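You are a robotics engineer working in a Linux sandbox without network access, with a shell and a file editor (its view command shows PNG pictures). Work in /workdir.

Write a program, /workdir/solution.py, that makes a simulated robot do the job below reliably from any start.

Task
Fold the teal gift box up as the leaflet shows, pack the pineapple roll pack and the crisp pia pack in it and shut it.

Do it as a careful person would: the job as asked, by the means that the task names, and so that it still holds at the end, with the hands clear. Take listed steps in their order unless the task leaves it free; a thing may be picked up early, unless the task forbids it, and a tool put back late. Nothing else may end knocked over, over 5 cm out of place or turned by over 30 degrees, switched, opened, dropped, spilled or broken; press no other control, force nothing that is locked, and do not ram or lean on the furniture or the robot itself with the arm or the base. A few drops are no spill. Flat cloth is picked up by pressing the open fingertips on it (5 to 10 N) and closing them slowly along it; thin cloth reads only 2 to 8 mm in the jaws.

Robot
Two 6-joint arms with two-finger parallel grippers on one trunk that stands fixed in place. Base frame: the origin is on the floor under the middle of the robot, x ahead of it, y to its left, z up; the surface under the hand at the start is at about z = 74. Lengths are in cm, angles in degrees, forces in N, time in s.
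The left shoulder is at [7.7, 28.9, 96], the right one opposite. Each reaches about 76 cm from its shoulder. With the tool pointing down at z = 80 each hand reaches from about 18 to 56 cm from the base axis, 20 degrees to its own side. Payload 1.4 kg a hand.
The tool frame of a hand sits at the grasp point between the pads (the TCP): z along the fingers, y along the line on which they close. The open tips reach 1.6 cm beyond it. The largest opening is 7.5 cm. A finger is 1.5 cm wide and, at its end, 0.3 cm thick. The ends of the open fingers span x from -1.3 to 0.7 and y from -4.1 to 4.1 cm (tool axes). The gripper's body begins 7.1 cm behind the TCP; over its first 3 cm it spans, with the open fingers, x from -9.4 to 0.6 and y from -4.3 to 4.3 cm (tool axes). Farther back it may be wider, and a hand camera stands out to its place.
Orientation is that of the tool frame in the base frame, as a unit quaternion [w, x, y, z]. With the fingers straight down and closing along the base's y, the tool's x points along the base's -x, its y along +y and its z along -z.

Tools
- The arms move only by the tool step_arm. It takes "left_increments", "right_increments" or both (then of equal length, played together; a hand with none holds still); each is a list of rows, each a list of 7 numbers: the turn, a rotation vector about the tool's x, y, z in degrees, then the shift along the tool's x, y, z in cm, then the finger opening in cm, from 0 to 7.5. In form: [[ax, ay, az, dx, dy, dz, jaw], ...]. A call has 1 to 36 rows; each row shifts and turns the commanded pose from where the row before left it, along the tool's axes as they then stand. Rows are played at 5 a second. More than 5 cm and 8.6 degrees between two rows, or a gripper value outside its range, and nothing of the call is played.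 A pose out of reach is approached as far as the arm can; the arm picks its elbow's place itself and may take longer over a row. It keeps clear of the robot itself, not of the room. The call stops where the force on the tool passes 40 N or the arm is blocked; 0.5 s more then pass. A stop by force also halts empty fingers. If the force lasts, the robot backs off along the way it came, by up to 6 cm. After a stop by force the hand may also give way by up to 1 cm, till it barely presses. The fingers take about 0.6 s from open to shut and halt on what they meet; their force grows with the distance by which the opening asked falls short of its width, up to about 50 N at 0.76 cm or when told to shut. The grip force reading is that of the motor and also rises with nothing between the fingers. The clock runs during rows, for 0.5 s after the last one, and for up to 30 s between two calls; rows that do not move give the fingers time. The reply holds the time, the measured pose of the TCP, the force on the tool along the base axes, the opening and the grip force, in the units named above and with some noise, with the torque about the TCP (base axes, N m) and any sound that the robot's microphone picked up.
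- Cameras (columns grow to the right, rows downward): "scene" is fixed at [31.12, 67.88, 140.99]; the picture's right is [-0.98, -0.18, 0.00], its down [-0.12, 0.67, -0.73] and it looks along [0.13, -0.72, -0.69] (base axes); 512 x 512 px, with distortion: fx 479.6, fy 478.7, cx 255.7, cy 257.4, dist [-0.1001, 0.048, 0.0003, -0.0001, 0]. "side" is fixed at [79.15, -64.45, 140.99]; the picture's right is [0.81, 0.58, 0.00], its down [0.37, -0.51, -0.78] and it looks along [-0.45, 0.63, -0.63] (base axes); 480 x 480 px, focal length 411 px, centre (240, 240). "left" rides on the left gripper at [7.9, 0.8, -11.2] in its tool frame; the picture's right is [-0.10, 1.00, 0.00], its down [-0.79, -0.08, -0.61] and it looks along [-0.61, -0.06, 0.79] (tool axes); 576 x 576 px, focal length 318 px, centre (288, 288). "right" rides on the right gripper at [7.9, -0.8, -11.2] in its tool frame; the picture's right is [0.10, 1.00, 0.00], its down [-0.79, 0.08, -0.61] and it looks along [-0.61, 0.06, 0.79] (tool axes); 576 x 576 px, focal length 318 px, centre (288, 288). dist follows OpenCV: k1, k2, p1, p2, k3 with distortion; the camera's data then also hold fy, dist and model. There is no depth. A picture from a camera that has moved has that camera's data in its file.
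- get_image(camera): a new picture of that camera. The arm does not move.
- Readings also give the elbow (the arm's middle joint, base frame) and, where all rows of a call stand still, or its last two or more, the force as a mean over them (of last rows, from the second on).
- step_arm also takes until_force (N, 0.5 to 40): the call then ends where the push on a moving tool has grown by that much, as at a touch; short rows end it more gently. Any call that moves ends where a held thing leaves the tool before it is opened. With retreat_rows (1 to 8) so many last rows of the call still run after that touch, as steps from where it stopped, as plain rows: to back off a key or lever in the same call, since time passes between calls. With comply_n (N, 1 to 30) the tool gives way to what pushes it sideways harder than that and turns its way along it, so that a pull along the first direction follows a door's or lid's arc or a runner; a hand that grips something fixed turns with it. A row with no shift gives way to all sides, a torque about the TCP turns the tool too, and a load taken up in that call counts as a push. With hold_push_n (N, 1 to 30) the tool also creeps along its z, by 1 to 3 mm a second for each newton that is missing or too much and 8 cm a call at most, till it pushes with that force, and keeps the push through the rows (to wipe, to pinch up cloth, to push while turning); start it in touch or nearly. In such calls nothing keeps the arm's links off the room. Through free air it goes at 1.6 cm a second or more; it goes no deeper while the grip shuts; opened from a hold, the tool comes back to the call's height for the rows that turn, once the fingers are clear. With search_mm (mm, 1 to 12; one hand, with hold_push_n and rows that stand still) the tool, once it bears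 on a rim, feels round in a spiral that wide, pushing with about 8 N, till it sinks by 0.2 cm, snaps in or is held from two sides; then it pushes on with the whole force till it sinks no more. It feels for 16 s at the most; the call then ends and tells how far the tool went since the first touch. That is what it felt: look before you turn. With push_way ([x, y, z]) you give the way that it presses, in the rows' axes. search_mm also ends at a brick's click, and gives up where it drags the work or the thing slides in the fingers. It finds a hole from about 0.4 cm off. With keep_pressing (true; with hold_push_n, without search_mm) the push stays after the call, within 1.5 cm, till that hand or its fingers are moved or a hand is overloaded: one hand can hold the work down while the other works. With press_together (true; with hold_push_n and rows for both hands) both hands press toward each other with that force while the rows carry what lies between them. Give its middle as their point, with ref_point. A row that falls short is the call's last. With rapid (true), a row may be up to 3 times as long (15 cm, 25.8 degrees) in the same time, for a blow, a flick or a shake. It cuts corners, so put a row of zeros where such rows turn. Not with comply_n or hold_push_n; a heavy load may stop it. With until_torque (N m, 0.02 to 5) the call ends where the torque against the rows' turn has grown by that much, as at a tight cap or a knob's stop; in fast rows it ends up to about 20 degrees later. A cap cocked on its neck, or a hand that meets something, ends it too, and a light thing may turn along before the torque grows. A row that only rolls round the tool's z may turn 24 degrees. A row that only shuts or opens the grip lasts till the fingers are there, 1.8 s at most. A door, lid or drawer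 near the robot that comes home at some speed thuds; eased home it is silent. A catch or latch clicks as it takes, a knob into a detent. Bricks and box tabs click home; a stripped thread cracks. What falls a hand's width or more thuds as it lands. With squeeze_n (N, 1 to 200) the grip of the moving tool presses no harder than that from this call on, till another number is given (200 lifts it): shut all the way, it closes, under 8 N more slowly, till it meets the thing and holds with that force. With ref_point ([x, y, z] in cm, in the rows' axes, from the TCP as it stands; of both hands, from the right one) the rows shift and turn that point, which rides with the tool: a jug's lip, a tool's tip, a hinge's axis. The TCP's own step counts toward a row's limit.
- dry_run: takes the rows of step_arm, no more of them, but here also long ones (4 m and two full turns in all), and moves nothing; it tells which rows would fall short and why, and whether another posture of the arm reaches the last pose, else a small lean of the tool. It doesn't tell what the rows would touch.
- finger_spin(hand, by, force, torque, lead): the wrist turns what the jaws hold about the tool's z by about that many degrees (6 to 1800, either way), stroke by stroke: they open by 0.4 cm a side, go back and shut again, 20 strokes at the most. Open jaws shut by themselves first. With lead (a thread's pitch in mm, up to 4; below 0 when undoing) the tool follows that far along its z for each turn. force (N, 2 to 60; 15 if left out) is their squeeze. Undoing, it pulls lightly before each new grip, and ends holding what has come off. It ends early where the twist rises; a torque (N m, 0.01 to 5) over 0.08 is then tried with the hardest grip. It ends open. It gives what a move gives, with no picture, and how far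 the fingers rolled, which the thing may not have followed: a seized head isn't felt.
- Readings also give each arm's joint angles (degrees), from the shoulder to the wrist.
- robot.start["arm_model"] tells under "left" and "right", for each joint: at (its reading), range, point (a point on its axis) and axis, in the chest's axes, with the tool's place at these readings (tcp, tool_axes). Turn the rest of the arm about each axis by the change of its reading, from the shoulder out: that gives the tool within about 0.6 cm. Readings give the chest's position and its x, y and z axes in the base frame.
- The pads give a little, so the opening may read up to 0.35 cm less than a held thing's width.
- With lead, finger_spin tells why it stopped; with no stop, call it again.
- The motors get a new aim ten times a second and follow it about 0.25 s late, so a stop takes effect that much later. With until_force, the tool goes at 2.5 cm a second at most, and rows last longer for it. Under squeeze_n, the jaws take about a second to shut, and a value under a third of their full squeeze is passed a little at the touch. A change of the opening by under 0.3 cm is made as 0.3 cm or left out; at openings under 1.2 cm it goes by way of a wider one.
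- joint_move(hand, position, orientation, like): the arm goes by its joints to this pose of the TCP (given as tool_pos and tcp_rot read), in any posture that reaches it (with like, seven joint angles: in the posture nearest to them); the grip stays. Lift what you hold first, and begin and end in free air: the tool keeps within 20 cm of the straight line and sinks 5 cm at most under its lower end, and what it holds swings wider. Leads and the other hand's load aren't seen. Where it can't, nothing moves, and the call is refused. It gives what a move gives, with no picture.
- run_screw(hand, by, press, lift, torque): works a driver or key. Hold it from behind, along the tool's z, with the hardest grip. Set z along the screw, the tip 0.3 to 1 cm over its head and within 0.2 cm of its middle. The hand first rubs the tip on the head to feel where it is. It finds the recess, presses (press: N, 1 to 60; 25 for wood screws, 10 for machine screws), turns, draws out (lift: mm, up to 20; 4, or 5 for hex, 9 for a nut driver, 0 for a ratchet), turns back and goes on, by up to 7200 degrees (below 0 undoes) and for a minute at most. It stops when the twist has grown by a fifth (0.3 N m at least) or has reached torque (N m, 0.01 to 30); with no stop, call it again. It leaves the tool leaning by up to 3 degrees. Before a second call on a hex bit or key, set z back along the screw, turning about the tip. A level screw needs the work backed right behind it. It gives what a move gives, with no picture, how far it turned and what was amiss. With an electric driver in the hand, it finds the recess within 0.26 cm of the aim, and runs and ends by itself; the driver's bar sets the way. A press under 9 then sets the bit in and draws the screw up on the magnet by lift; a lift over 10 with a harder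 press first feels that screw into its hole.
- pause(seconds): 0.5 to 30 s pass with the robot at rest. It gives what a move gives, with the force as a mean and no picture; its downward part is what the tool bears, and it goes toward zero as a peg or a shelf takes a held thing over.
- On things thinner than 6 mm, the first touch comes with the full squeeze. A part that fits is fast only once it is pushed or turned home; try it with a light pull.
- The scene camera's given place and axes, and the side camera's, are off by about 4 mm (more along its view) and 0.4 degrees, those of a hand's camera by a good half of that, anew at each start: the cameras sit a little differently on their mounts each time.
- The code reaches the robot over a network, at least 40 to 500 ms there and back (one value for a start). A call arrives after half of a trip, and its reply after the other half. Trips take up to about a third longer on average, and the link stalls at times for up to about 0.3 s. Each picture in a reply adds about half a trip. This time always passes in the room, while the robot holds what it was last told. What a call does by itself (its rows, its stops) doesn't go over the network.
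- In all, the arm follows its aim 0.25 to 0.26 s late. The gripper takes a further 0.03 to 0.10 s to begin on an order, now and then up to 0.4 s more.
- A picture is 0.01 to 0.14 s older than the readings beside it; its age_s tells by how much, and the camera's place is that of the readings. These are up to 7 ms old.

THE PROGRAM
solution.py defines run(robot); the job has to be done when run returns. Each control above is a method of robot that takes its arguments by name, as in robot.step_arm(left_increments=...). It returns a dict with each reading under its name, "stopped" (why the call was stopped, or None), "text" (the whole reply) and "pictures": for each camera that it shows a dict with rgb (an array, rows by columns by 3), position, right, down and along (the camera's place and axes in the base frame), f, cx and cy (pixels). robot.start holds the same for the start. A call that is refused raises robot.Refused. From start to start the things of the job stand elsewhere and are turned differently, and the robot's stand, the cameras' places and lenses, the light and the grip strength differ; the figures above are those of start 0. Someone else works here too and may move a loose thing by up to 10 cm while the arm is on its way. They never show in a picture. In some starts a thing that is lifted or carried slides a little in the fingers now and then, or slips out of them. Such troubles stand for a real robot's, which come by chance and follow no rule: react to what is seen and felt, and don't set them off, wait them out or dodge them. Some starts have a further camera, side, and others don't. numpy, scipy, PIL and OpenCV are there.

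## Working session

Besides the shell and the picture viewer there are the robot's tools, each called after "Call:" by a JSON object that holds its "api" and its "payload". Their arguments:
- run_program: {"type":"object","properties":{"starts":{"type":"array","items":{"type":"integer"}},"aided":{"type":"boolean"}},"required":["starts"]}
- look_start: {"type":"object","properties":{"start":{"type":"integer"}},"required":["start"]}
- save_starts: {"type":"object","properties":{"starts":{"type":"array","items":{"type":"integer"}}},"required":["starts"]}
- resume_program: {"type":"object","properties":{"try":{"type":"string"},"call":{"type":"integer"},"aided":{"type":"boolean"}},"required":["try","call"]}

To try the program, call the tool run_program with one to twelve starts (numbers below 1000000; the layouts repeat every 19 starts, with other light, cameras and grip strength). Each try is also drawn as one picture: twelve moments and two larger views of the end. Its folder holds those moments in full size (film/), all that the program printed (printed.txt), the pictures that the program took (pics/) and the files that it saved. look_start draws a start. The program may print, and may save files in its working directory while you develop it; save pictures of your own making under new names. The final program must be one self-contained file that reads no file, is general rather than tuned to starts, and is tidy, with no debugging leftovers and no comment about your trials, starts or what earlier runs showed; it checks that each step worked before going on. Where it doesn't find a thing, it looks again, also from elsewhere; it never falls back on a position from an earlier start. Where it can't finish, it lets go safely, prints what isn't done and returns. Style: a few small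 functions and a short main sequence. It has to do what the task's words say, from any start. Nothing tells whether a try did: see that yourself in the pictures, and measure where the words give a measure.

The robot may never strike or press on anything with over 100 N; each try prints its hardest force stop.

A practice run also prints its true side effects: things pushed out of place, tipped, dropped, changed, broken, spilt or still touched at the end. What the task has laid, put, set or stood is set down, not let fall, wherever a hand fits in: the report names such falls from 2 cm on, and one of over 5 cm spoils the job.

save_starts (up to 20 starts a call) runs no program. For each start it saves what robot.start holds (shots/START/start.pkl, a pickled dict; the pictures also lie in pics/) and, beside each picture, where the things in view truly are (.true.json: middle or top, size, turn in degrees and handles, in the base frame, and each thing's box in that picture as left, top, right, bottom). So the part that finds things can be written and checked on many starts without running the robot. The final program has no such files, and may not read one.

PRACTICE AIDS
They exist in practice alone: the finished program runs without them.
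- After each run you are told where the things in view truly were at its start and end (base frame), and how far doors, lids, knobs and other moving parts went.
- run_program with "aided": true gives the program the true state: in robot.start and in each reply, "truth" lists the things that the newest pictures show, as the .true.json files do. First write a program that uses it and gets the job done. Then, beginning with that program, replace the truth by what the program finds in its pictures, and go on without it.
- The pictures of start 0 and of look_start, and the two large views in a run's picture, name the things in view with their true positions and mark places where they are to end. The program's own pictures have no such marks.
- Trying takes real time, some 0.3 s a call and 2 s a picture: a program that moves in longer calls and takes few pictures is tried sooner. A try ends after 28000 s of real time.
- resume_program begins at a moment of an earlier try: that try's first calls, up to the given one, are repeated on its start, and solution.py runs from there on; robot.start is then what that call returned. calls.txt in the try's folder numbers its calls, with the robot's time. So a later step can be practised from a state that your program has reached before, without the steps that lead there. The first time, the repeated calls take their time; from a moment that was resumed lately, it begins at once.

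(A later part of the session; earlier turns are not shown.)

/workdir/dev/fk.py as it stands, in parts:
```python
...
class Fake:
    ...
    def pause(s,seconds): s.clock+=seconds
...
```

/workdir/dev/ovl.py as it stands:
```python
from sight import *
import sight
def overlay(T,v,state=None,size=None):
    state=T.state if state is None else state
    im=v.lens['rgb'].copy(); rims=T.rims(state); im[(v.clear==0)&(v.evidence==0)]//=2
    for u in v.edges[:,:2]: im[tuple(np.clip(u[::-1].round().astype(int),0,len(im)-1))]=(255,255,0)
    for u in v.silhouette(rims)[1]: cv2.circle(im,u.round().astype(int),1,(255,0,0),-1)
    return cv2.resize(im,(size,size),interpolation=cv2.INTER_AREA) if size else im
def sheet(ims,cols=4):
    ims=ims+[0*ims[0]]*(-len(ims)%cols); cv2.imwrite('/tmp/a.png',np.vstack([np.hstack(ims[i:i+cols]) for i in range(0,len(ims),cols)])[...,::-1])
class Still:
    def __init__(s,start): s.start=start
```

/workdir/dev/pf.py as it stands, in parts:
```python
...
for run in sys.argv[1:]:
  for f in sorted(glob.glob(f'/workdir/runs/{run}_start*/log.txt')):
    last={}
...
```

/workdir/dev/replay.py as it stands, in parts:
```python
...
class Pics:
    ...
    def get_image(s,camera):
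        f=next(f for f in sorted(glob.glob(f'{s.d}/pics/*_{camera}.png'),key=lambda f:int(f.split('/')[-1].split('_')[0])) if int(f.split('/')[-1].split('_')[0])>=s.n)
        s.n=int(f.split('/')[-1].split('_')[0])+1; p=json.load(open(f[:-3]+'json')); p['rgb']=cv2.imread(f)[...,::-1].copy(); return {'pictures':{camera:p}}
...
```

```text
truly, at the start (base frame, cm): teal gift box middle [31.3, 11.2, 74.1], turned -72.0 degrees; pineapple roll pack middle [36.8, 38.0, 74.9], turned 74.0 degrees; teal gift box inside top [31.7, 11.4, 74.3], turned -72.0 degrees; crisp pia pack middle [31.4, -27.5, 74.9], turned -92.0 degrees; teal gift box left back ear middle [36.4, 24.1, 74.1], turned to 0.0 degrees (shut 90.0, open 0.0); teal gift box left outer wall middle [27.8, 22.1, 74.1], turned to -0.0 degrees (shut 90.0, open 0.0); teal gift box left wall top middle [26.7, 25.3, 74.1], turned to 0.0 degrees (shut 90.0, open 0.0); teal gift box left inner wall middle [25.7, 28.4, 74.1], turned to 0.0 degrees (shut 90.0, open 0.0); teal gift box back wall middle [39.9, 14.1, 74.1], turned to -0.0 degrees (shut 90.0, open 0.0); teal gift box left front ear middle [19.6, 18.5, 74.1], turned to -0.0 degrees (shut 90.0, open 0.0); teal gift box left lid wing middle [45.3, 25.8, 74.1], turned to 0.0 degrees (shut 90.0, open 0.0); teal gift box lid middle [48.2, 16.8, 74.1], turned to -0.0 degrees (shut 90.0, open 0.0); teal gift box front wall middle [22.9, 8.4, 74.1], turned to 0.0 degrees (shut 90.0, open 0.0); teal gift box right back ear middle [43.1, 3.9, 74.1], turned to 0.0 degrees (shut 90.0, open 0.0); teal gift box right outer wall middle [34.9, 0.4, 74.1], turned to -0.0 degrees (shut 90.0, open 0.0); teal gift box tuck flap middle [56.2, 19.5, 74.1], turned to -0.0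 degrees (shut 90.0, open 0.0)
truly, at the end (base frame, cm): teal gift box right wall top middle [44.8, -8.7, 80.3], turned to 85.9 degrees (shut 90.0, open 0.0); teal gift box right outer wall middle [44.8, -9.1, 77.2], turned to 89.6 degrees (shut 90.0, open 0.0); teal gift box left wall top middle [47.3, 7.1, 80.3], turned to 81.0 degrees (shut 90.0, open 0.0); teal gift box right inner wall middle [44.9, -8.4, 77.3], turned to 93.4 degrees (shut 90.0, open 0.0); teal gift box left outer wall middle [47.4, 7.4, 77.2], turned to 89.6 degrees (shut 90.0, open 0.0); teal gift box left inner wall middle [47.3, 6.7, 77.4], turned to 98.3 degrees (shut 90.0, open 0.0); teal gift box lid middle [46.1, -0.8, 80.0], turned to 91.1 degrees (shut 90.0, open 0.0); teal gift box front wall middle [40.2, 0.1, 77.2], turned to 89.2 degrees (shut 90.0, open 0.0)
truly, parts that move: teal gift box left back ear turns from 90 (shut) to 0 (open) degrees: 0 at the start, -25 to 155.8 on the way, 89.5 at the end; teal gift box left outer wall turns from 90 (shut) to 0 (open) degrees: -0 at the start, -0.1 to 90.4 on the way, 89.6 at the end; teal gift box left wall top turns from 90 (shut) to 0 (open) degrees: 0 at the start, -0.5 to 95.4 on the way, 81 at the end; teal gift box left inner wall turns from 90 (shut) to 0 (open) degrees: 0 at the start, 0 to 112.5 on the way, 98.3 at the end; teal gift box back wall turns from 90 (shut) to 0 (open) degrees: -0 at the start, -0 to 146.6 on the way, 91.2 at the end; teal gift box left front ear turns from 90 (shut) to 0 (open) degrees: -0 at the start, -23.9 to 154.7 on the way, 89.5 at the end; teal gift box left lid wing turns from 90 (shut) to 0 (open) degrees: 0 at the start, 0 to 172 on the way, 100.7 at the end; teal gift box lid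 turns from 90 (shut) to 0 (open) degrees: -0 at the start, -0 to 91.1 on the way, 91.1 at the end
The box is folded, packed and shut.

start 158: the program ran to its end; ended at 1056 s after 732 calls; force stops 1, the hardest at 40 N; side effects: none; picture: runs/165_start158/film.png
truly, at the start (base frame, cm): teal gift box middle [41.7, -7.7, 74.1], turned -83.0 degrees; pineapple roll pack middle [47.8, 19.1, 74.9], turned 153.0 degrees; teal gift box inside top [42.1, -7.7, 74.3], turned -83.0 degrees; crisp pia pack middle [57.2, -32.4, 74.9], turned -55.0 degrees; teal gift box right inner wall middle [43.9, -25.7, 74.1], turned to 0.0 degrees (shut 90.0, open 0.0); teal gift box right front ear middle [34.2, -19.3, 74.1], turned to -0.0 degrees (shut 90.0, open 0.0); teal gift box left inner wall middle [39.6, 10.3, 74.1], turned to 0.0 degrees (shut 90.0, open 0.0); teal gift box right wall top middle [43.5, -22.4, 74.1], turned to 0.0 degrees (shut 90.0, open 0.0)
truly, at the end (base frame, cm): teal gift box right wall top middle [43.3, -8.6, 80.3], turned to 84.9 degrees (shut 90.0, open 0.0); teal gift box left wall top middle [44.2, 7.5, 80.3], turned to 85.9 degrees (shut 90.0, open 0.0); teal gift box right outer wall middle [43.2, -8.9, 77.2], turned to 89.6 degrees (shut 90.0, open 0.0); teal gift box right lid wing middle [43.3, -7.7, 77.8], turned to 91.8 degrees (shut 90.0, open 0.0); teal gift box right inner wall middle [43.3, -8.2, 77.3], turned to 94.4 degrees (shut 90.0, open 0.0); teal gift box left outer wall middle [44.3, 7.8, 77.2], turned to 89.6 degrees (shut 90.0, open 0.0); teal gift box left lid wing middle [44.2, 6.5, 77.8], turned to 92.4 degrees (shut 90.0, open 0.0); teal gift box left inner wall middle [44.2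, 7.1, 77.3], turned to 93.4 degrees (shut 90.0, open 0.0); teal gift box lid middle [43.8, -0.5, 80.0], turned to 91.0 degrees (shut 90.0, open 0.0); teal gift box front wall middle [37.8, -0.2, 77.2], turned to 89.2 degrees (shut 90.0, open 0.0); teal gift box back wall middle [49.6, -0.9, 77.2], turned to 91.2 degrees (shut 90.0, open 0.0)
truly, parts that move: teal gift box right inner wall turns from 90 (shut) to 0 (open) degrees: 0 at the start, 0 to 95.5 on the way, 94.4 at the end; teal gift box right front ear turns from 90 (shut) to 0 (open) degrees: -0 at the start, -25.4 to 154.9 on the way, 89.5 at the end; teal gift box left inner wall turns from 90 (shut) to 0 (open) degrees: 0 at the start, 0 to 108.6 on the way, 93.4 at the end; teal gift box right wall top turns from 90 (shut) to 0 (open) degrees: 0 at the start, 0 to 98.9 on the way, 84.9 at the end; teal gift box right outer wall turns from 90 (shut) to 0 (open) degrees: -0 at the start, -0.1 to 90.4 on the way, 89.6 at the end; teal gift box front wall turns from 90 (shut) to 0 (open) degrees: 0 at the start, 0 to 146.6 on the way, 89.2 at the end; teal gift box left wall top turns from 90 (shut) to 0 (open) degrees: 0 at the start, -0.2 to 95.3 on the way, 85.9 at the end; teal gift box right back ear turns from 90 (shut) to 0 (open) degrees: 0 at the start, -23.9 to 160.6 on the way, 89.6 at the end
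Trouble while trying to lift the back wall: stopped in row 4 (right hand): the force on the tool passed its limit at 40 N (the readings are from after the stop); the commanded pose is now the measured one
The box is folded, packed and shut.

start 159: the program ran to its end; ended at 1141 s after 687 calls; force stops 0; side effects: none; picture: runs/165_start159/film.png
truly, at the start (base frame, cm): teal gift box middle [48.2, 6.4, 74.1], turned -158.0 degrees; pineapple roll pack middle [41.9, 35.2, 74.9], turned -12.0 degrees; teal gift box inside top [48.4, 6.1, 74.3], turned -158.0 degrees; crisp pia pack middle [41.4, -30.1, 74.9], turned 67.0 degrees; teal gift box right front ear middle [35.1, 10.6, 74.1], turned to -0.0 degrees (shut 90.0, open 0.0); teal gift box front wall middle [44.8, 14.7, 74.1], turned to 0.0 degrees (shut 90.0, open 0.0); teal gift box right inner wall middle [31.5, -0.5, 74.1], turned to 0.0 degrees (shut 90.0, open 0.0); teal gift box right wall top middle [34.5, 0.8, 74.1], turned to 0.0 degrees (shut 90.0, open 0.0); teal gift box right outer wall middle [37.7, 2.1, 74.1], turned to -0.0 degrees (shut 90.0, open 0.0); teal gift box left front ear middle [54.7, 18.6, 74.1], turned to -0.0 degrees (shut 90.0, open 0.0); teal gift box right back ear middle [41.8, -5.8, 74.1], turned to 0.0 degrees (shut 90.0, open 0.0); teal gift box right lid wing middle [46.3, -13.7, 74.1], turned to 0.0 degrees (shut 90.0, open 0.0); teal gift box left outer wall middle [58.8, 10.8, 74.1], turned to -0.0 degrees (shut 90.0, open 0.0); teal gift box back wall middle [51.6, -1.9, 74.1], turned to -0.0 degrees (shut 90.0, open 0.0); teal gift box left wall top middle [61.9, 12.0, 74.1], turned to 0.0 degrees (shut 90.0, open 0.0); teal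 gift box left inner wall middle [65.0, 13.3, 74.1], turned to 0.0 degrees (shut 90.0, open 0.0)
truly, at the end (base frame, cm): teal gift box left wall top middle [41.6, 8.2, 80.3], turned to 88.5 degrees (shut 90.0, open 0.0); teal gift box right wall top middle [43.7, -7.7, 80.3], turned to 88.3 degrees (shut 90.0, open 0.0); teal gift box left outer wall middle [41.6, 8.5, 77.2], turned to 89.5 degrees (shut 90.0, open 0.0); teal gift box right outer wall middle [43.7, -8.0, 77.2], turned to 89.5 degrees (shut 90.0, open 0.0); teal gift box left inner wall middle [41.7, 7.8, 77.3], turned to 90.8 degrees (shut 90.0, open 0.0); teal gift box left lid wing middle [41.8, 7.1, 77.8], turned to 95.9 degrees (shut 90.0, open 0.0); teal gift box right lid wing middle [43.6, -6.7, 77.8], turned to 94.1 degrees (shut 90.0, open 0.0); teal gift box right inner wall middle [43.6, -7.3, 77.3], turned to 91.0 degrees (shut 90.0, open 0.0); teal gift box lid middle [42.7, 0.2, 80.0], turned to 91.0 degrees (shut 90.0, open 0.0); teal gift box front wall middle [36.8, -0.5, 77.2], turned to 89.2 degrees (shut 90.0, open 0.0); teal gift box back wall middle [48.4, 1.0, 77.2], turned to 91.2 degrees (shut 90.0, open 0.0)
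truly, parts that move: teal gift box right front ear turns from 90 (shut) to 0 (open) degrees: -0 at the start, -27 to 152.6 on the way, 89.5 at the end; teal gift box front wall turns from 90 (shut) to 0 (open) degrees: 0 at the start, 0 to 147.2 on the way, 89.2 at the end; teal gift box right inner wall turns from 90 (shut) to 0 (open) degrees: 0 at the start, 0 to 106.7 on the way, 91 at the end; teal gift box right wall top turns from 90 (shut) to 0 (open) degrees: 0 at the start, 0 to 99.3 on the way, 88.3 at the end; teal gift box right outer wall turns from 90 (shut) to 0 (open) degrees: -0 at the start, -0.1 to 90.4 on the way, 89.5 at the end; teal gift box left front ear turns from 90 (shut) to 0 (open) degrees: -0 at the start, -25.8 to 152.2 on the way, 89.5 at the end; teal gift box right back ear turns from 90 (shut) to 0 (open) degrees: 0 at the start, -23.4 to 155.4 on the way, 89.5 at the end; teal gift box right lid wing turns from 90 (shut) to 0 (open) degrees: 0 at the start, -4.2 to 172 on the way, 94.1 at the end
The box is folded, packed and shut.
```

View /workdir/runs/165_start157/film.png

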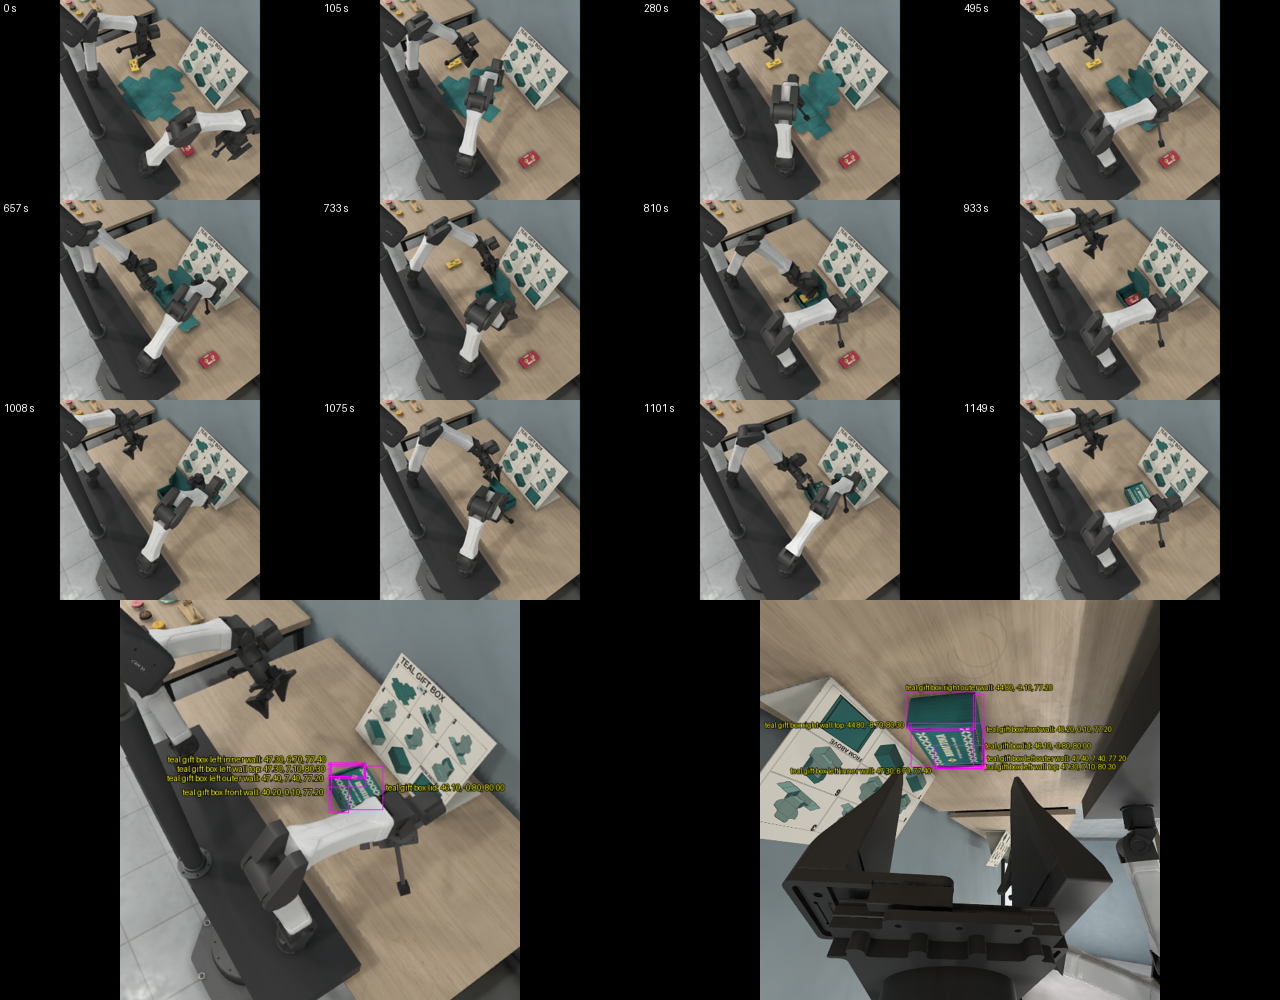

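```bash
cd /workdir && ls runs/165_start157 runs/165_start157/film; ls runs/165_start157/pics | grep png | tail -70 | tr '\n' ' '; cat dev/cs.py; tail -3 runs/165_start157/calls.txt | cut -c1-200
```

```text
runs/165_start157:
calls.txt
film
film.png
pics
printed.txt
solution.py

runs/165_start157/film:
00_0s.png
01_105s.png
02_280s.png
03_495s.png
04_657s.png
05_733s.png
06_810s.png
07_933s.png
08_1008s.png
09_1075s.png
10_1101s.png
11_1149s.png
617_left.png 618_side.png 625_scene.png 626_right.png 627_left.png 628_side.png 635_scene.png 636_right.png 637_left.png 638_side.png 653_scene.png 654_right.png 655_left.png 656_side.png 663_scene.png 664_right.png 665_left.png 666_side.png 681_scene.png 682_right.png 683_left.png 684_side.png 685_scene.png 686_right.png 687_left.png 688_side.png 689_scene.png 690_right.png 691_left.png 692_side.png 699_scene.png 700_right.png 701_left.png 702_side.png 712_scene.png 713_right.png 714_left.png 715_side.png 720_scene.png 721_right.png 722_left.png 723_side.png 727_scene.png 728_right.png 729_left.png 730_side.png 732_scene.png 733_right.png 734_left.png 735_side.png 740_scene.png 741_right.png 742_left.png 743_side.png 745_scene.png 746_right.png 747_left.png 748_side.png 751_scene.png 752_right.png 753_left.png 754_side.png 757_scene.png 758_right.png 759_left.png 760_side.png 767_scene.png 768_right.png 769_left.png 770_side.png """dev/py dev/cs.py RUN_startN call call ... : raw pictures of the looks that begin at these calls"""
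from replay import *
d=sys.argv[1]; rows=[]
G=[int(l.split()[0]) for l in open(f'/workdir/runs/{d}/calls.txt') if 'get_image' in l]
for c in map(int,sys.argv[2:]):
    row=[]
    for k in range(4):
        if c+k in G:
            f=glob.glob(f'/workdir/runs/{d}/pics/{picno(d,c+k):03d}_*.png')[0]; im=cv2.imread(f)
            if 'scene' in f: im=im[60:340,120:400]
            if 'side' in f: im=im[100:380,100:380]
            im=cv2.resize(im,(400,400),interpolation=cv2.INTER_AREA); cv2.putText(im,f'{c+k} '+f.split('_')[-1][:-4],(4,16),0,.55,(0,255,255),1); row.append(im)
        else: row.append(np.zeros((400,400,3),np.uint8))
    rows.append(np.hstack(row))
cv2.imwrite('/tmp/a.png',np.vstack(rows))
739 1148.2 s get_image
740 1148.4 s get_image
741 1148.7 s get_image
```

```bash
cd /workdir && cat > /tmp/sheet.py <<'EOF'
import glob,cv2,numpy as np,sys
run=sys.argv[1]
def crop(f,r):
    im=cv2.imread(f); h=cv2.cvtColor(im,cv2.COLOR_BGR2HSV)
    m=((h[...,0]>72)&(h[...,0]<100)&(h[...,1]>110)).astype(np.float32)
    if 'scene' not in f: m[300:]=0; m[:,:170]=0; m[:,420:]=0
    y,x=np.unravel_index(cv2.GaussianBlur(m,(0,0),r/2.2).argmax(),m.shape)
    return cv2.resize(cv2.getRectSubPix(im,(2*r,2*r),(float(x),float(y))),(200,200),interpolation=cv2.INTER_CUBIC)
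rows=[]
for d in sorted(glob.glob(f'/workdir/runs/{run}_start*')):
    P=lambda c:sorted(glob.glob(f'{d}/pics/*_{c}.png'),key=lambda f:int(f.split('/')[-1].split('_')[0]))
    row=np.hstack([crop(P('left')[-12],95),crop(P('right')[-12],95),crop(P('scene')[-1],70),crop(P('left')[-1],85)])
    cv2.putText(row,d[-3:],(4,18),0,.6,(0,255,255),2); rows.append(row)
cv2.imwrite('/tmp/a.png',np.hstack([np.vstack(rows[:6]),np.vstack(rows[6:])]))
EOF
dev/py /tmp/sheet.py 165
```

```text
(no output)
```

View /tmp/a.png

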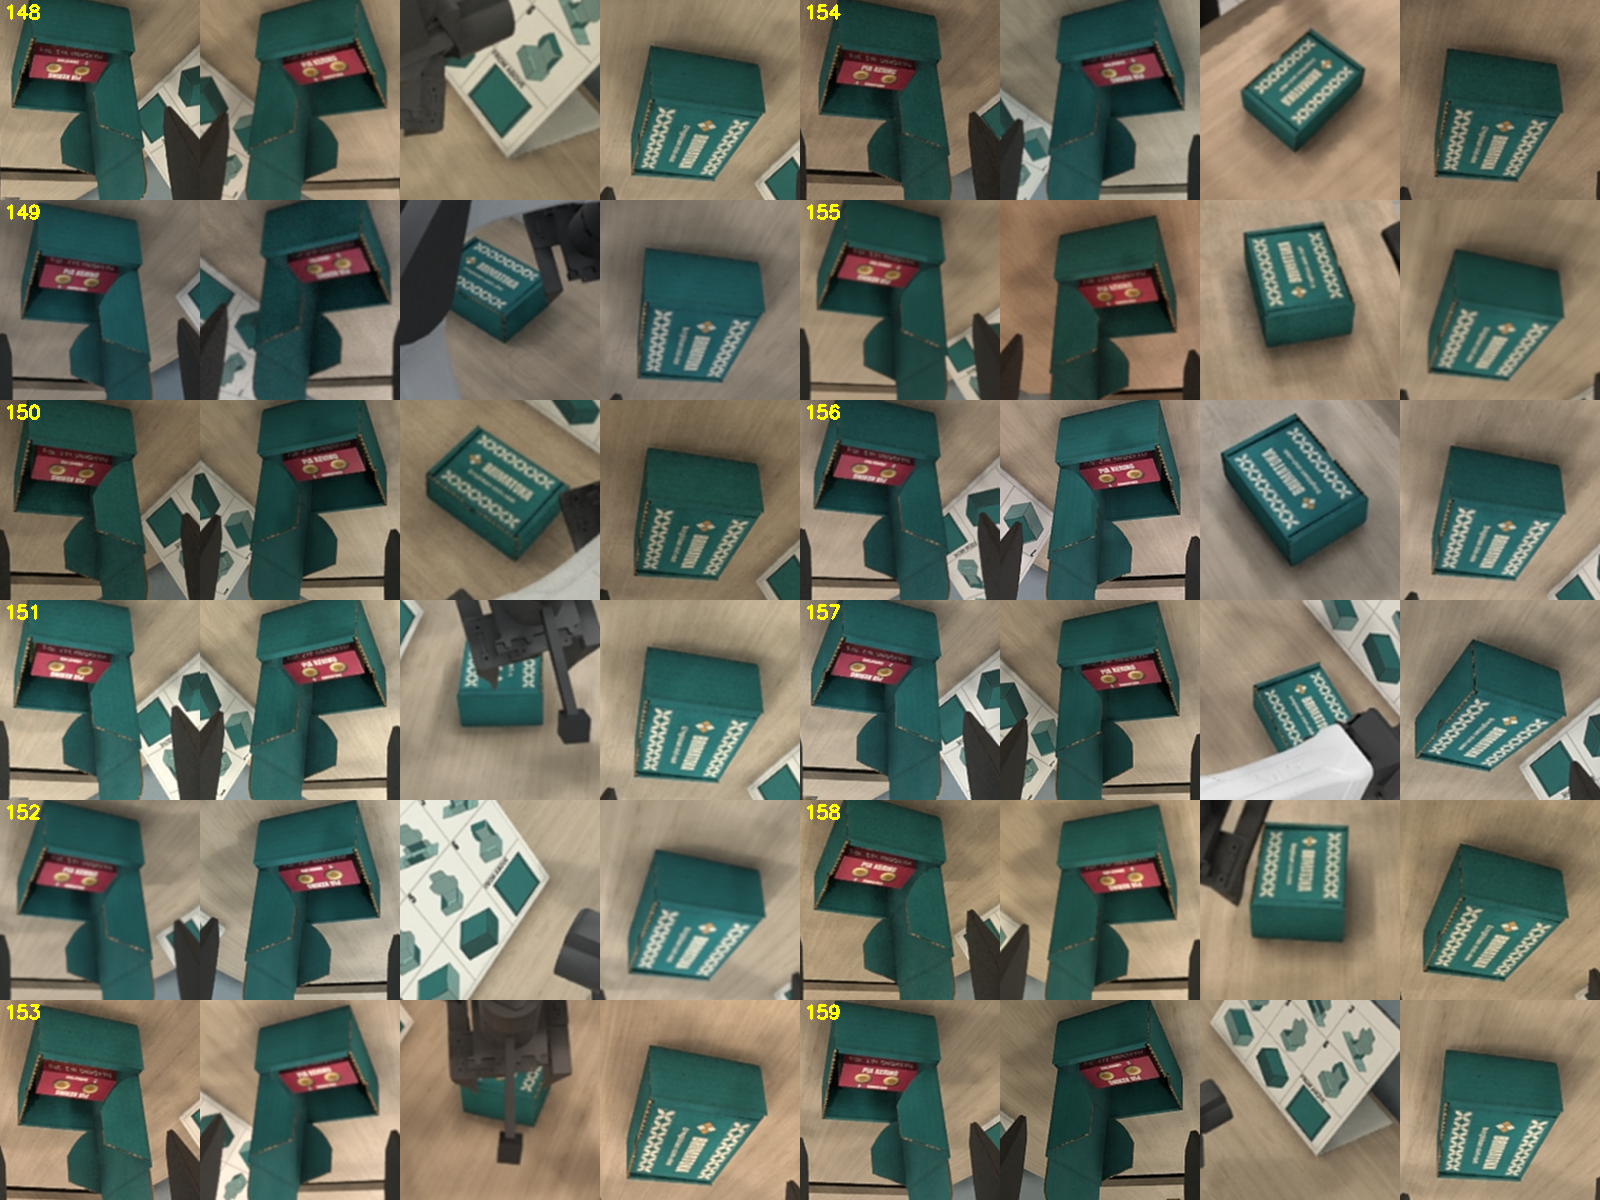

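```bash
cd /workdir && sed -n 304,397p dev/job.py; cat dev/rr.py; cat dev/replay.py; for s in 151 152 155; do echo $s; grep -n -i "stop\|refus" runs/165_start$s/calls.txt | cut -c1-200; done; sed -n 300,306p runs/165_start152/calls.txt | cut -c1-300
```

```text
        hand.move(at(goal, 88 if x > 40 else wall, 5.5, lift), step=1)
        hand.settle(.2, 2)
        hand.grip(6.5)
        hand.move(at(goal, wall + 3), at(goal, wall + 3, 13.5), step=1.5)
        withdraw(hand)
        box.look({'x': x, 'y': 0, 'yaw': 0, 'back': wall, 'left wing': 12, 'lid': 2})

    goal = place(x, 0, 0)
    insist(box, 'move the box into reach', lambda: np.less(gap(box.pose, goal), within).all(), slide, hand)


def lift_flaps(box, left, right):
    """Get every panel that has to be taken hold of off the table."""
    def lift(box, *hands):
        pry(box, left, 'left wing', (18.3, 12.35), EY, 0, 30, 38, .65)
        lift_back(box, *hands)

    insist(box, 'lift the back wall', lambda: box['back'] > 30, lift, left, right)
    carry(box, left, 35.7)
    pry_front(box)
    for hand in right, left:
        pry(box, hand, hand.side + ' inner', (1, 20.9 * hand.sign), hand.sign * EY, 0, 15, 42, .75)


def twist_wall(box, hand, wall, grip, bend, least, leave):
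    """Take a wall by its ear and hold it bent far over, until it stays standing."""
    ear = f'{hand.side} {wall} ear'

    def at(angle, out=0., sink=0., bent=None):
        bent = np.interp(angle, (40, 90, 157), (bend, 0, -22)) if bent is None else bent
        return moved(pose @ panel_pose(ear, {wall: angle, ear: bent}) @ moved(grip, y=hand.sign * out), z=-sink)

    def near(out):
        return hand_at(apply(at(max(box[wall], 27), out, bent=box[ear]), TIP), at(first)[:3, :3])

    pose, first = box.pose, max(box[wall], 41)
    hand.move(moved(at(75, 6), z=4), moved(near(3.5), z=2), jaw=2.6, squeeze=200, rest=3)
    box.look()
    pose = box.pose
    hand.move(near(3.5), step=1)
    hand.settle(.2, 2)
    hand.move(near(0), step=1)
    hand.settle(.3, 1)
    for dwell in 20, 30, 30:
        clamp(hand, ear, 30)
        hand.move(*[at(angle, sink=.2) for angle in np.linspace(first, 157, 14)], push=-3 * EZ)
        hand.settle(.2, 1)
        box.robot.pause(seconds=dwell)
        first = least + 2
        hand.move(*[at(angle, sink=.2) for angle in np.linspace(157, first, 8)[1:]], push=-EZ)
        hand.move(at(first), jaw=3.2, rest=4)
        box.look({wall: first, f'left {wall} ear': -10, f'right {wall} ear': -10})
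        if box[wall] > least:
            break
    hand.grip(0, 30)
    hand.move(at(leave, sink=.2, bent=-5), push=-3 * EZ, step=1)
    hand.grip(2.6)
    hand.move(at(leave, 4, bent=-5), moved(at(leave, 6, bent=-5), z=5))
    withdraw(hand)
    box.look({wall: leave})


def raise_walls(box, left, right):
    insist(box, 'stand the back wall up', lambda: box['back'] > 70,
           lambda box, hand: twist_wall(box, hand, 'back', pinch(hand, 9.35, 11.2, 58), 18, 76, 82), right)
    carry(box, left, 42.7)
    insist(box, 'stand the front wall up', lambda: box['front'] > 62,
           lambda box, hand: twist_wall(box, hand, 'front', pinch(hand, -9.45, 11.8, 61), 15, 85, 70), right)


def lean_lid(box, hand, wall):
    hand.move(moved(lid_grip(hand, box.pose, wall), z=-.1), push=-5 * EZ, step=.5)
    hand.settle(.35, 1)
    box.look({'back': wall})


def hold_lid(box, hand, wall):
    """Pinch the standing lid and press the box to the table with it."""
    now = max(box['back'], 74)
    hand.move(lid_grip(hand, box.pose, now, 14, .5), jaw=6, squeeze=200)
    hand.move(lid_grip(hand, box.pose, now, 5.5, .3), lid_grip(hand, box.pose, now), step=1.5)
    hand.settle(.3, 1)
    clamp(hand, 'lid', 50)
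    lean_lid(box, hand, wall)


def let_slip(box, hand):
    """Open a pinch and leave to the side."""
    hand.move(hand.goal, rest=2)
    hand.grip(4.5)
    hand.move(moved(hand.goal, *8.5 * hand.sign * box.pose[:3, 1] + EZ))
    withdraw(hand)


"""replay looks of an unaided run with the state of a harness run"""
from replay import *
def relook(box,d,call,*a,**k):
    n=picno(d,call); P=Pics('/workdir/runs/'+d,n)
    for cam in box.cameras:
        p=P.get_image(cam)['pictures'][cam]
        if cam in box.hands:
            H=box.hands[cam]; pose=View(cam,p).given@np.linalg.inv(box.given_mounts[cam])
            H.joints=H.invert(pose,H.invert(pose,H.zero)[0])[0]
    box.robot=Pics('/workdir/runs/'+d,n); box.look(*a,**k)
    inv=np.linalg.inv(box.pose)
    print(call,box.state[:3].round(1),{n:round(v) for n,v in box.folds.items() if n not in box.fixed},*[f'{s} {apply(inv,H.tip()).round(1)}' for s,H in box.hands.items()])
    return [crop(box,v) for v in box.views]
"""offline: a robot that serves a run's pictures from a given picture number on"""
import pickle,json,glob,sys
from job import *
from ovl import overlay,sheet
np.set_printoptions(precision=2,suppress=True,linewidth=220)
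class Pics:
    def __init__(s,d,n): s.d,s.n=d,n
    def get_image(s,camera):
        f=next(f for f in sorted(glob.glob(f'{s.d}/pics/*_{camera}.png'),key=lambda f:int(f.split('/')[-1].split('_')[0])) if int(f.split('/')[-1].split('_')[0])>=s.n)
        s.n=int(f.split('/')[-1].split('_')[0])+1; p=json.load(open(f[:-3]+'json')); p['rgb']=cv2.imread(f)[...,::-1].copy(); return {'pictures':{camera:p}}
def load(d,name,n):
    d='/workdir/runs/'+d; o=pickle.load(open(f'{d}/{name}.pkl','rb')); box=pickle.loads(o[1] if name.startswith('at_') else o[0]); box.robot=Pics(d,n); return box,o[1:]
def picno(d,call):
    d='/workdir/runs/'+d; G=[int(l.split()[0]) for l in open(d+'/calls.txt') if 'get_image' in l]; P=sorted(int(f.split('/')[-1].split('_')[0]) for f in glob.glob(d+'/pics/*.png'))
    return P[G.index(call)-len(G)]
def at(d,call):
    box,(a,k)=load(d,f'pre{call}',picno(d,call)); return box,a,k
def crop(box,v,size=320,r=17,state=None):
    im=overlay(box,v,state); m,z=v.project(apply(box.pose,(0,0,6))); r=int(min(r*v.lens['f']/z,len(im)//2)); m=np.clip(m,r,len(im)-r).astype(int)
    return cv2.resize(im[m[1]-r:m[1]+r,m[0]-r:m[0]+r],(size,size),interpolation=cv2.INTER_AREA)
151
152
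155
300 475.6 s step_arm
301 477.5 s step_arm
302 480.7 s step_arm
303 480.9 s get_image
304 481.2 s get_image
305 481.6 s get_image
306 482.0 s get_image
```

```bash
cd /workdir && cat > /tmp/sheet2.py <<'EOF'
import glob,cv2,numpy as np,sys
run=sys.argv[1]; T=[]
for d in sorted(glob.glob(f'/workdir/runs/{run}_start*')):
    P=sorted(glob.glob(f'{d}/pics/*_left.png'),key=lambda f:int(f.split('/')[-1].split('_')[0]))
    best=None
    for f in P[-34:-12]:
        im=cv2.imread(f)[60:260,190:390]; h=cv2.cvtColor(im,cv2.COLOR_BGR2HSV)
        teal=((h[...,0]>72)&(h[...,0]<103)&(h[...,1]>90)).astype(np.uint8)
        inside=cv2.morphologyEx(teal,cv2.MORPH_CLOSE,np.ones((45,45),np.uint8))
        y=((h[...,0]>18)&(h[...,0]<36)&(h[...,1]>130)&(h[...,2]>90)&(inside>0)).sum()
        if y>350: best=im.copy()
    if best is None: best=np.zeros((200,200,3),np.uint8)
    cv2.putText(best,d[-3:],(4,18),0,.6,(0,255,255),2); T.append(best)
cv2.imwrite('/tmp/b.png',np.vstack([np.hstack(T[:6]),np.hstack(T[6:])]))
EOF
dev/py /tmp/sheet2.py 165
```

```text
(no output)
```

View /tmp/b.png

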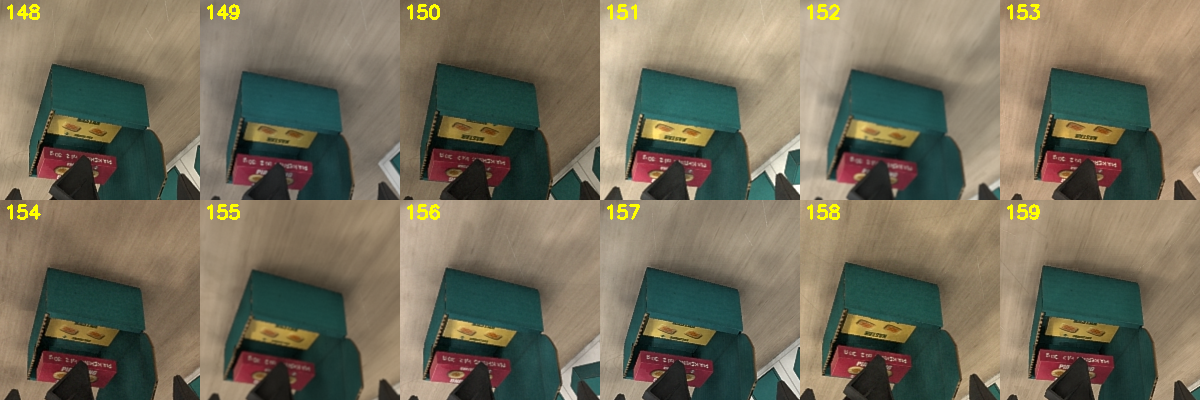

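```bash
cd /workdir && cat > /tmp/seq.py <<'EOF'
import sys
d,a,b=sys.argv[1],int(sys.argv[2]),int(sys.argv[3])
L=[l.split() for l in open(f'/workdir/runs/{d}/calls.txt')]
o='';last=0;prev=''
for n,t,_,k in (l[:4] for l in L if l[0].isdigit()):
    n,t=int(n),float(t)
    if a<=n<=b:
        if k=='get_image':
            if prev!=k: o+=f' |L{n}|'
        else: o+=f' {"p" if k=="pause" else "j" if k=="joint_move" else ""}{t-last:.1f}'
    last,prev=t,k
print(d,o)
EOF
python3 /tmp/seq.py 165_start152 300 400; python3 /tmp/seq.py 165_start155 330 430; python3 /tmp/seq.py 165_start151 460 560
```

```text
165_start152  1.8 1.9 3.2 |L303| 2.9 2.4 1.2 1.9 1.5 1.2 |L313| 3.9 1.1 4.8 1.2 2.5 1.2 1.1 p2.7 6.4 |L326| 3.1 1.2 4.4 1.2 1.7 1.2 1.1 p2.7 4.4 |L339| 3.5 1.3 2.0 1.5 2.8 |L348| 3.3 2.4 1.1 1.8 1.6 1.7 2.0 1.6 1.7 2.8 |L362| 3.5 2.3 1.2 1.9 1.6 |L371| 3.8 4.1 1.2 1.7 1.2 1.1 p2.8 4.2 |L383| 3.4 1.5 2.1 1.6 2.7 |L392| 3.5 2.4 2.0 1.7 |L400|
165_start155  4.1 5.0 1.4 2.7 1.4 1.4 p2.9 6.6 |L341| 3.5 4.6 1.3 2.0 1.4 p2.9 4.6 |L352| 3.6 1.6 2.1 1.8 3.0 |L361| 3.6 2.5 1.4 2.0 1.7 2.1 2.2 1.7 2.0 3.2 |L375| 3.8 2.8 1.4 3.8 3.3 1.4 1.4 2.1 3.2 3.0 |L389| 3.5 2.6 1.4 2.1 1.8 1.5 |L399| 4.2 5.0 1.4 2.8 1.3 1.4 p2.9 6.6 |L411| 3.4 1.4 4.6 1.3 2.1 1.3 1.4 p2.9 4.6 |L424| 3.7 1.5 2.0
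165_start151  3.8 1.0 |L463| 5.8 1.7 |L469| 3.0 3.1 1.3 2.0 3.9 1.2 1.7 1.5 2.8 |L482| 2.9 2.3 1.1 1.6 1.5 1.6 1.9 1.5 1.6 2.6 |L496| 2.9 2.3 1.0 1.9 1.2 1.1 |L506| 4.4 3.1 4.8 |L513| 1.7 |L518| 5.6 1.1 |L524| 3.3 3.0 1.3 2.1 3.6 1.3 1.8 1.5 2.7 |L537| 2.9 2.2 1.1 2.9 1.4 1.0 1.9 2.7 2.7 |L550| 3.8 1.1 1.1
```

```bash
cd /workdir && dev/py dev/cs.py 165_start152 348 362 && cp /tmp/a.png /tmp/a1.png && dev/py dev/cs.py 165_start155 361 375 && cp /tmp/a.png /tmp/a2.png && dev/py dev/cs.py 165_start151 482 496 && python3 -c "
import cv2,numpy as np
im=np.vstack([cv2.imread(f'/tmp/{n}.png') for n in ('a1','a2','a')]); cv2.imwrite('/tmp/a.png',cv2.resize(im,None,fx=.75,fy=.75,interpolation=cv2.INTER_AREA))"
```

```text
(no output)
```

View /tmp/a.png

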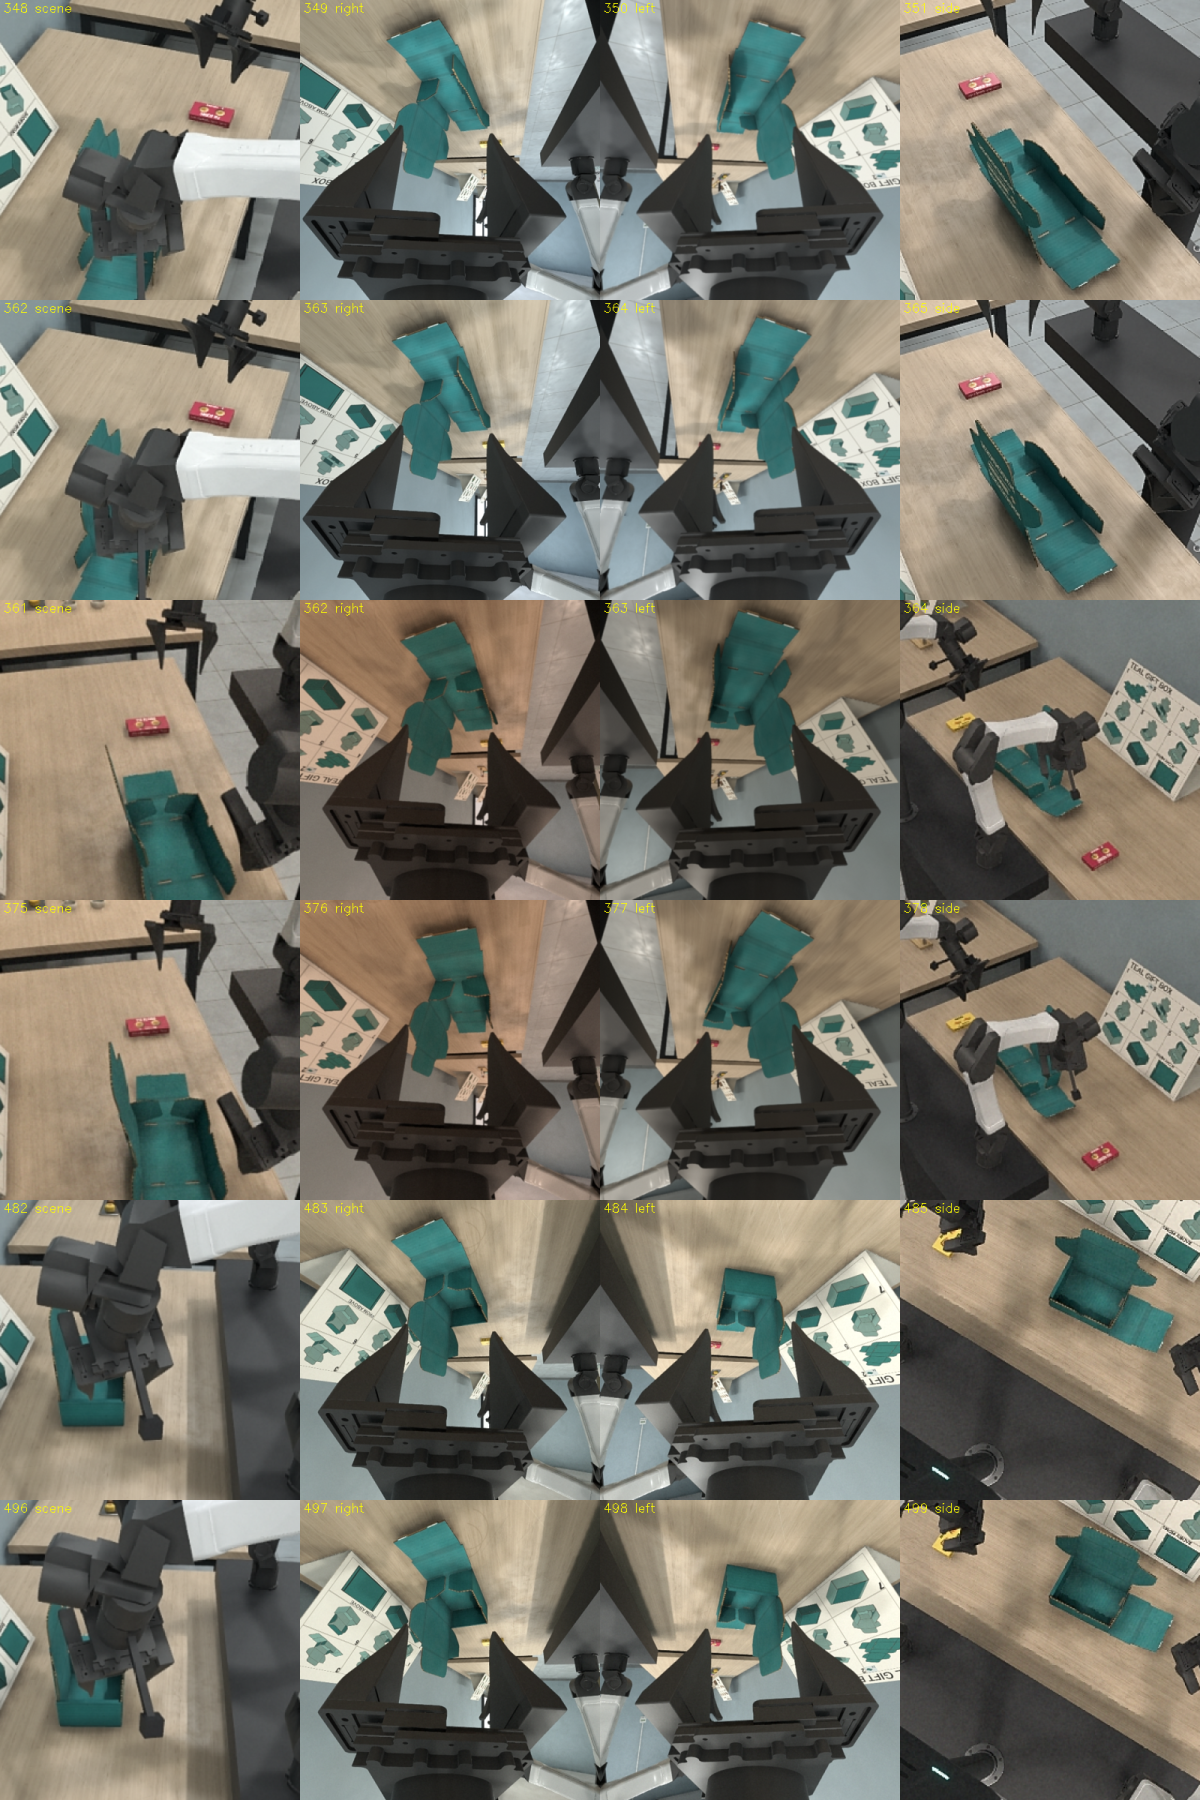

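```bash
cd /workdir && cat > solution.py <<'EOF'
def run(robot):
    s=robot.start
    print(s['text'][:900])
    for c in 'scene','right','left','side': robot.get_image(camera=c)
    r=robot.pause(seconds=1); print(r['left_width'],r['left_gripper_force'],r['right_width'],r['right_gripper_force'])
EOF
dev/py dev/cs.py 165_start152 313 326 339
```

```text
(no output)
```

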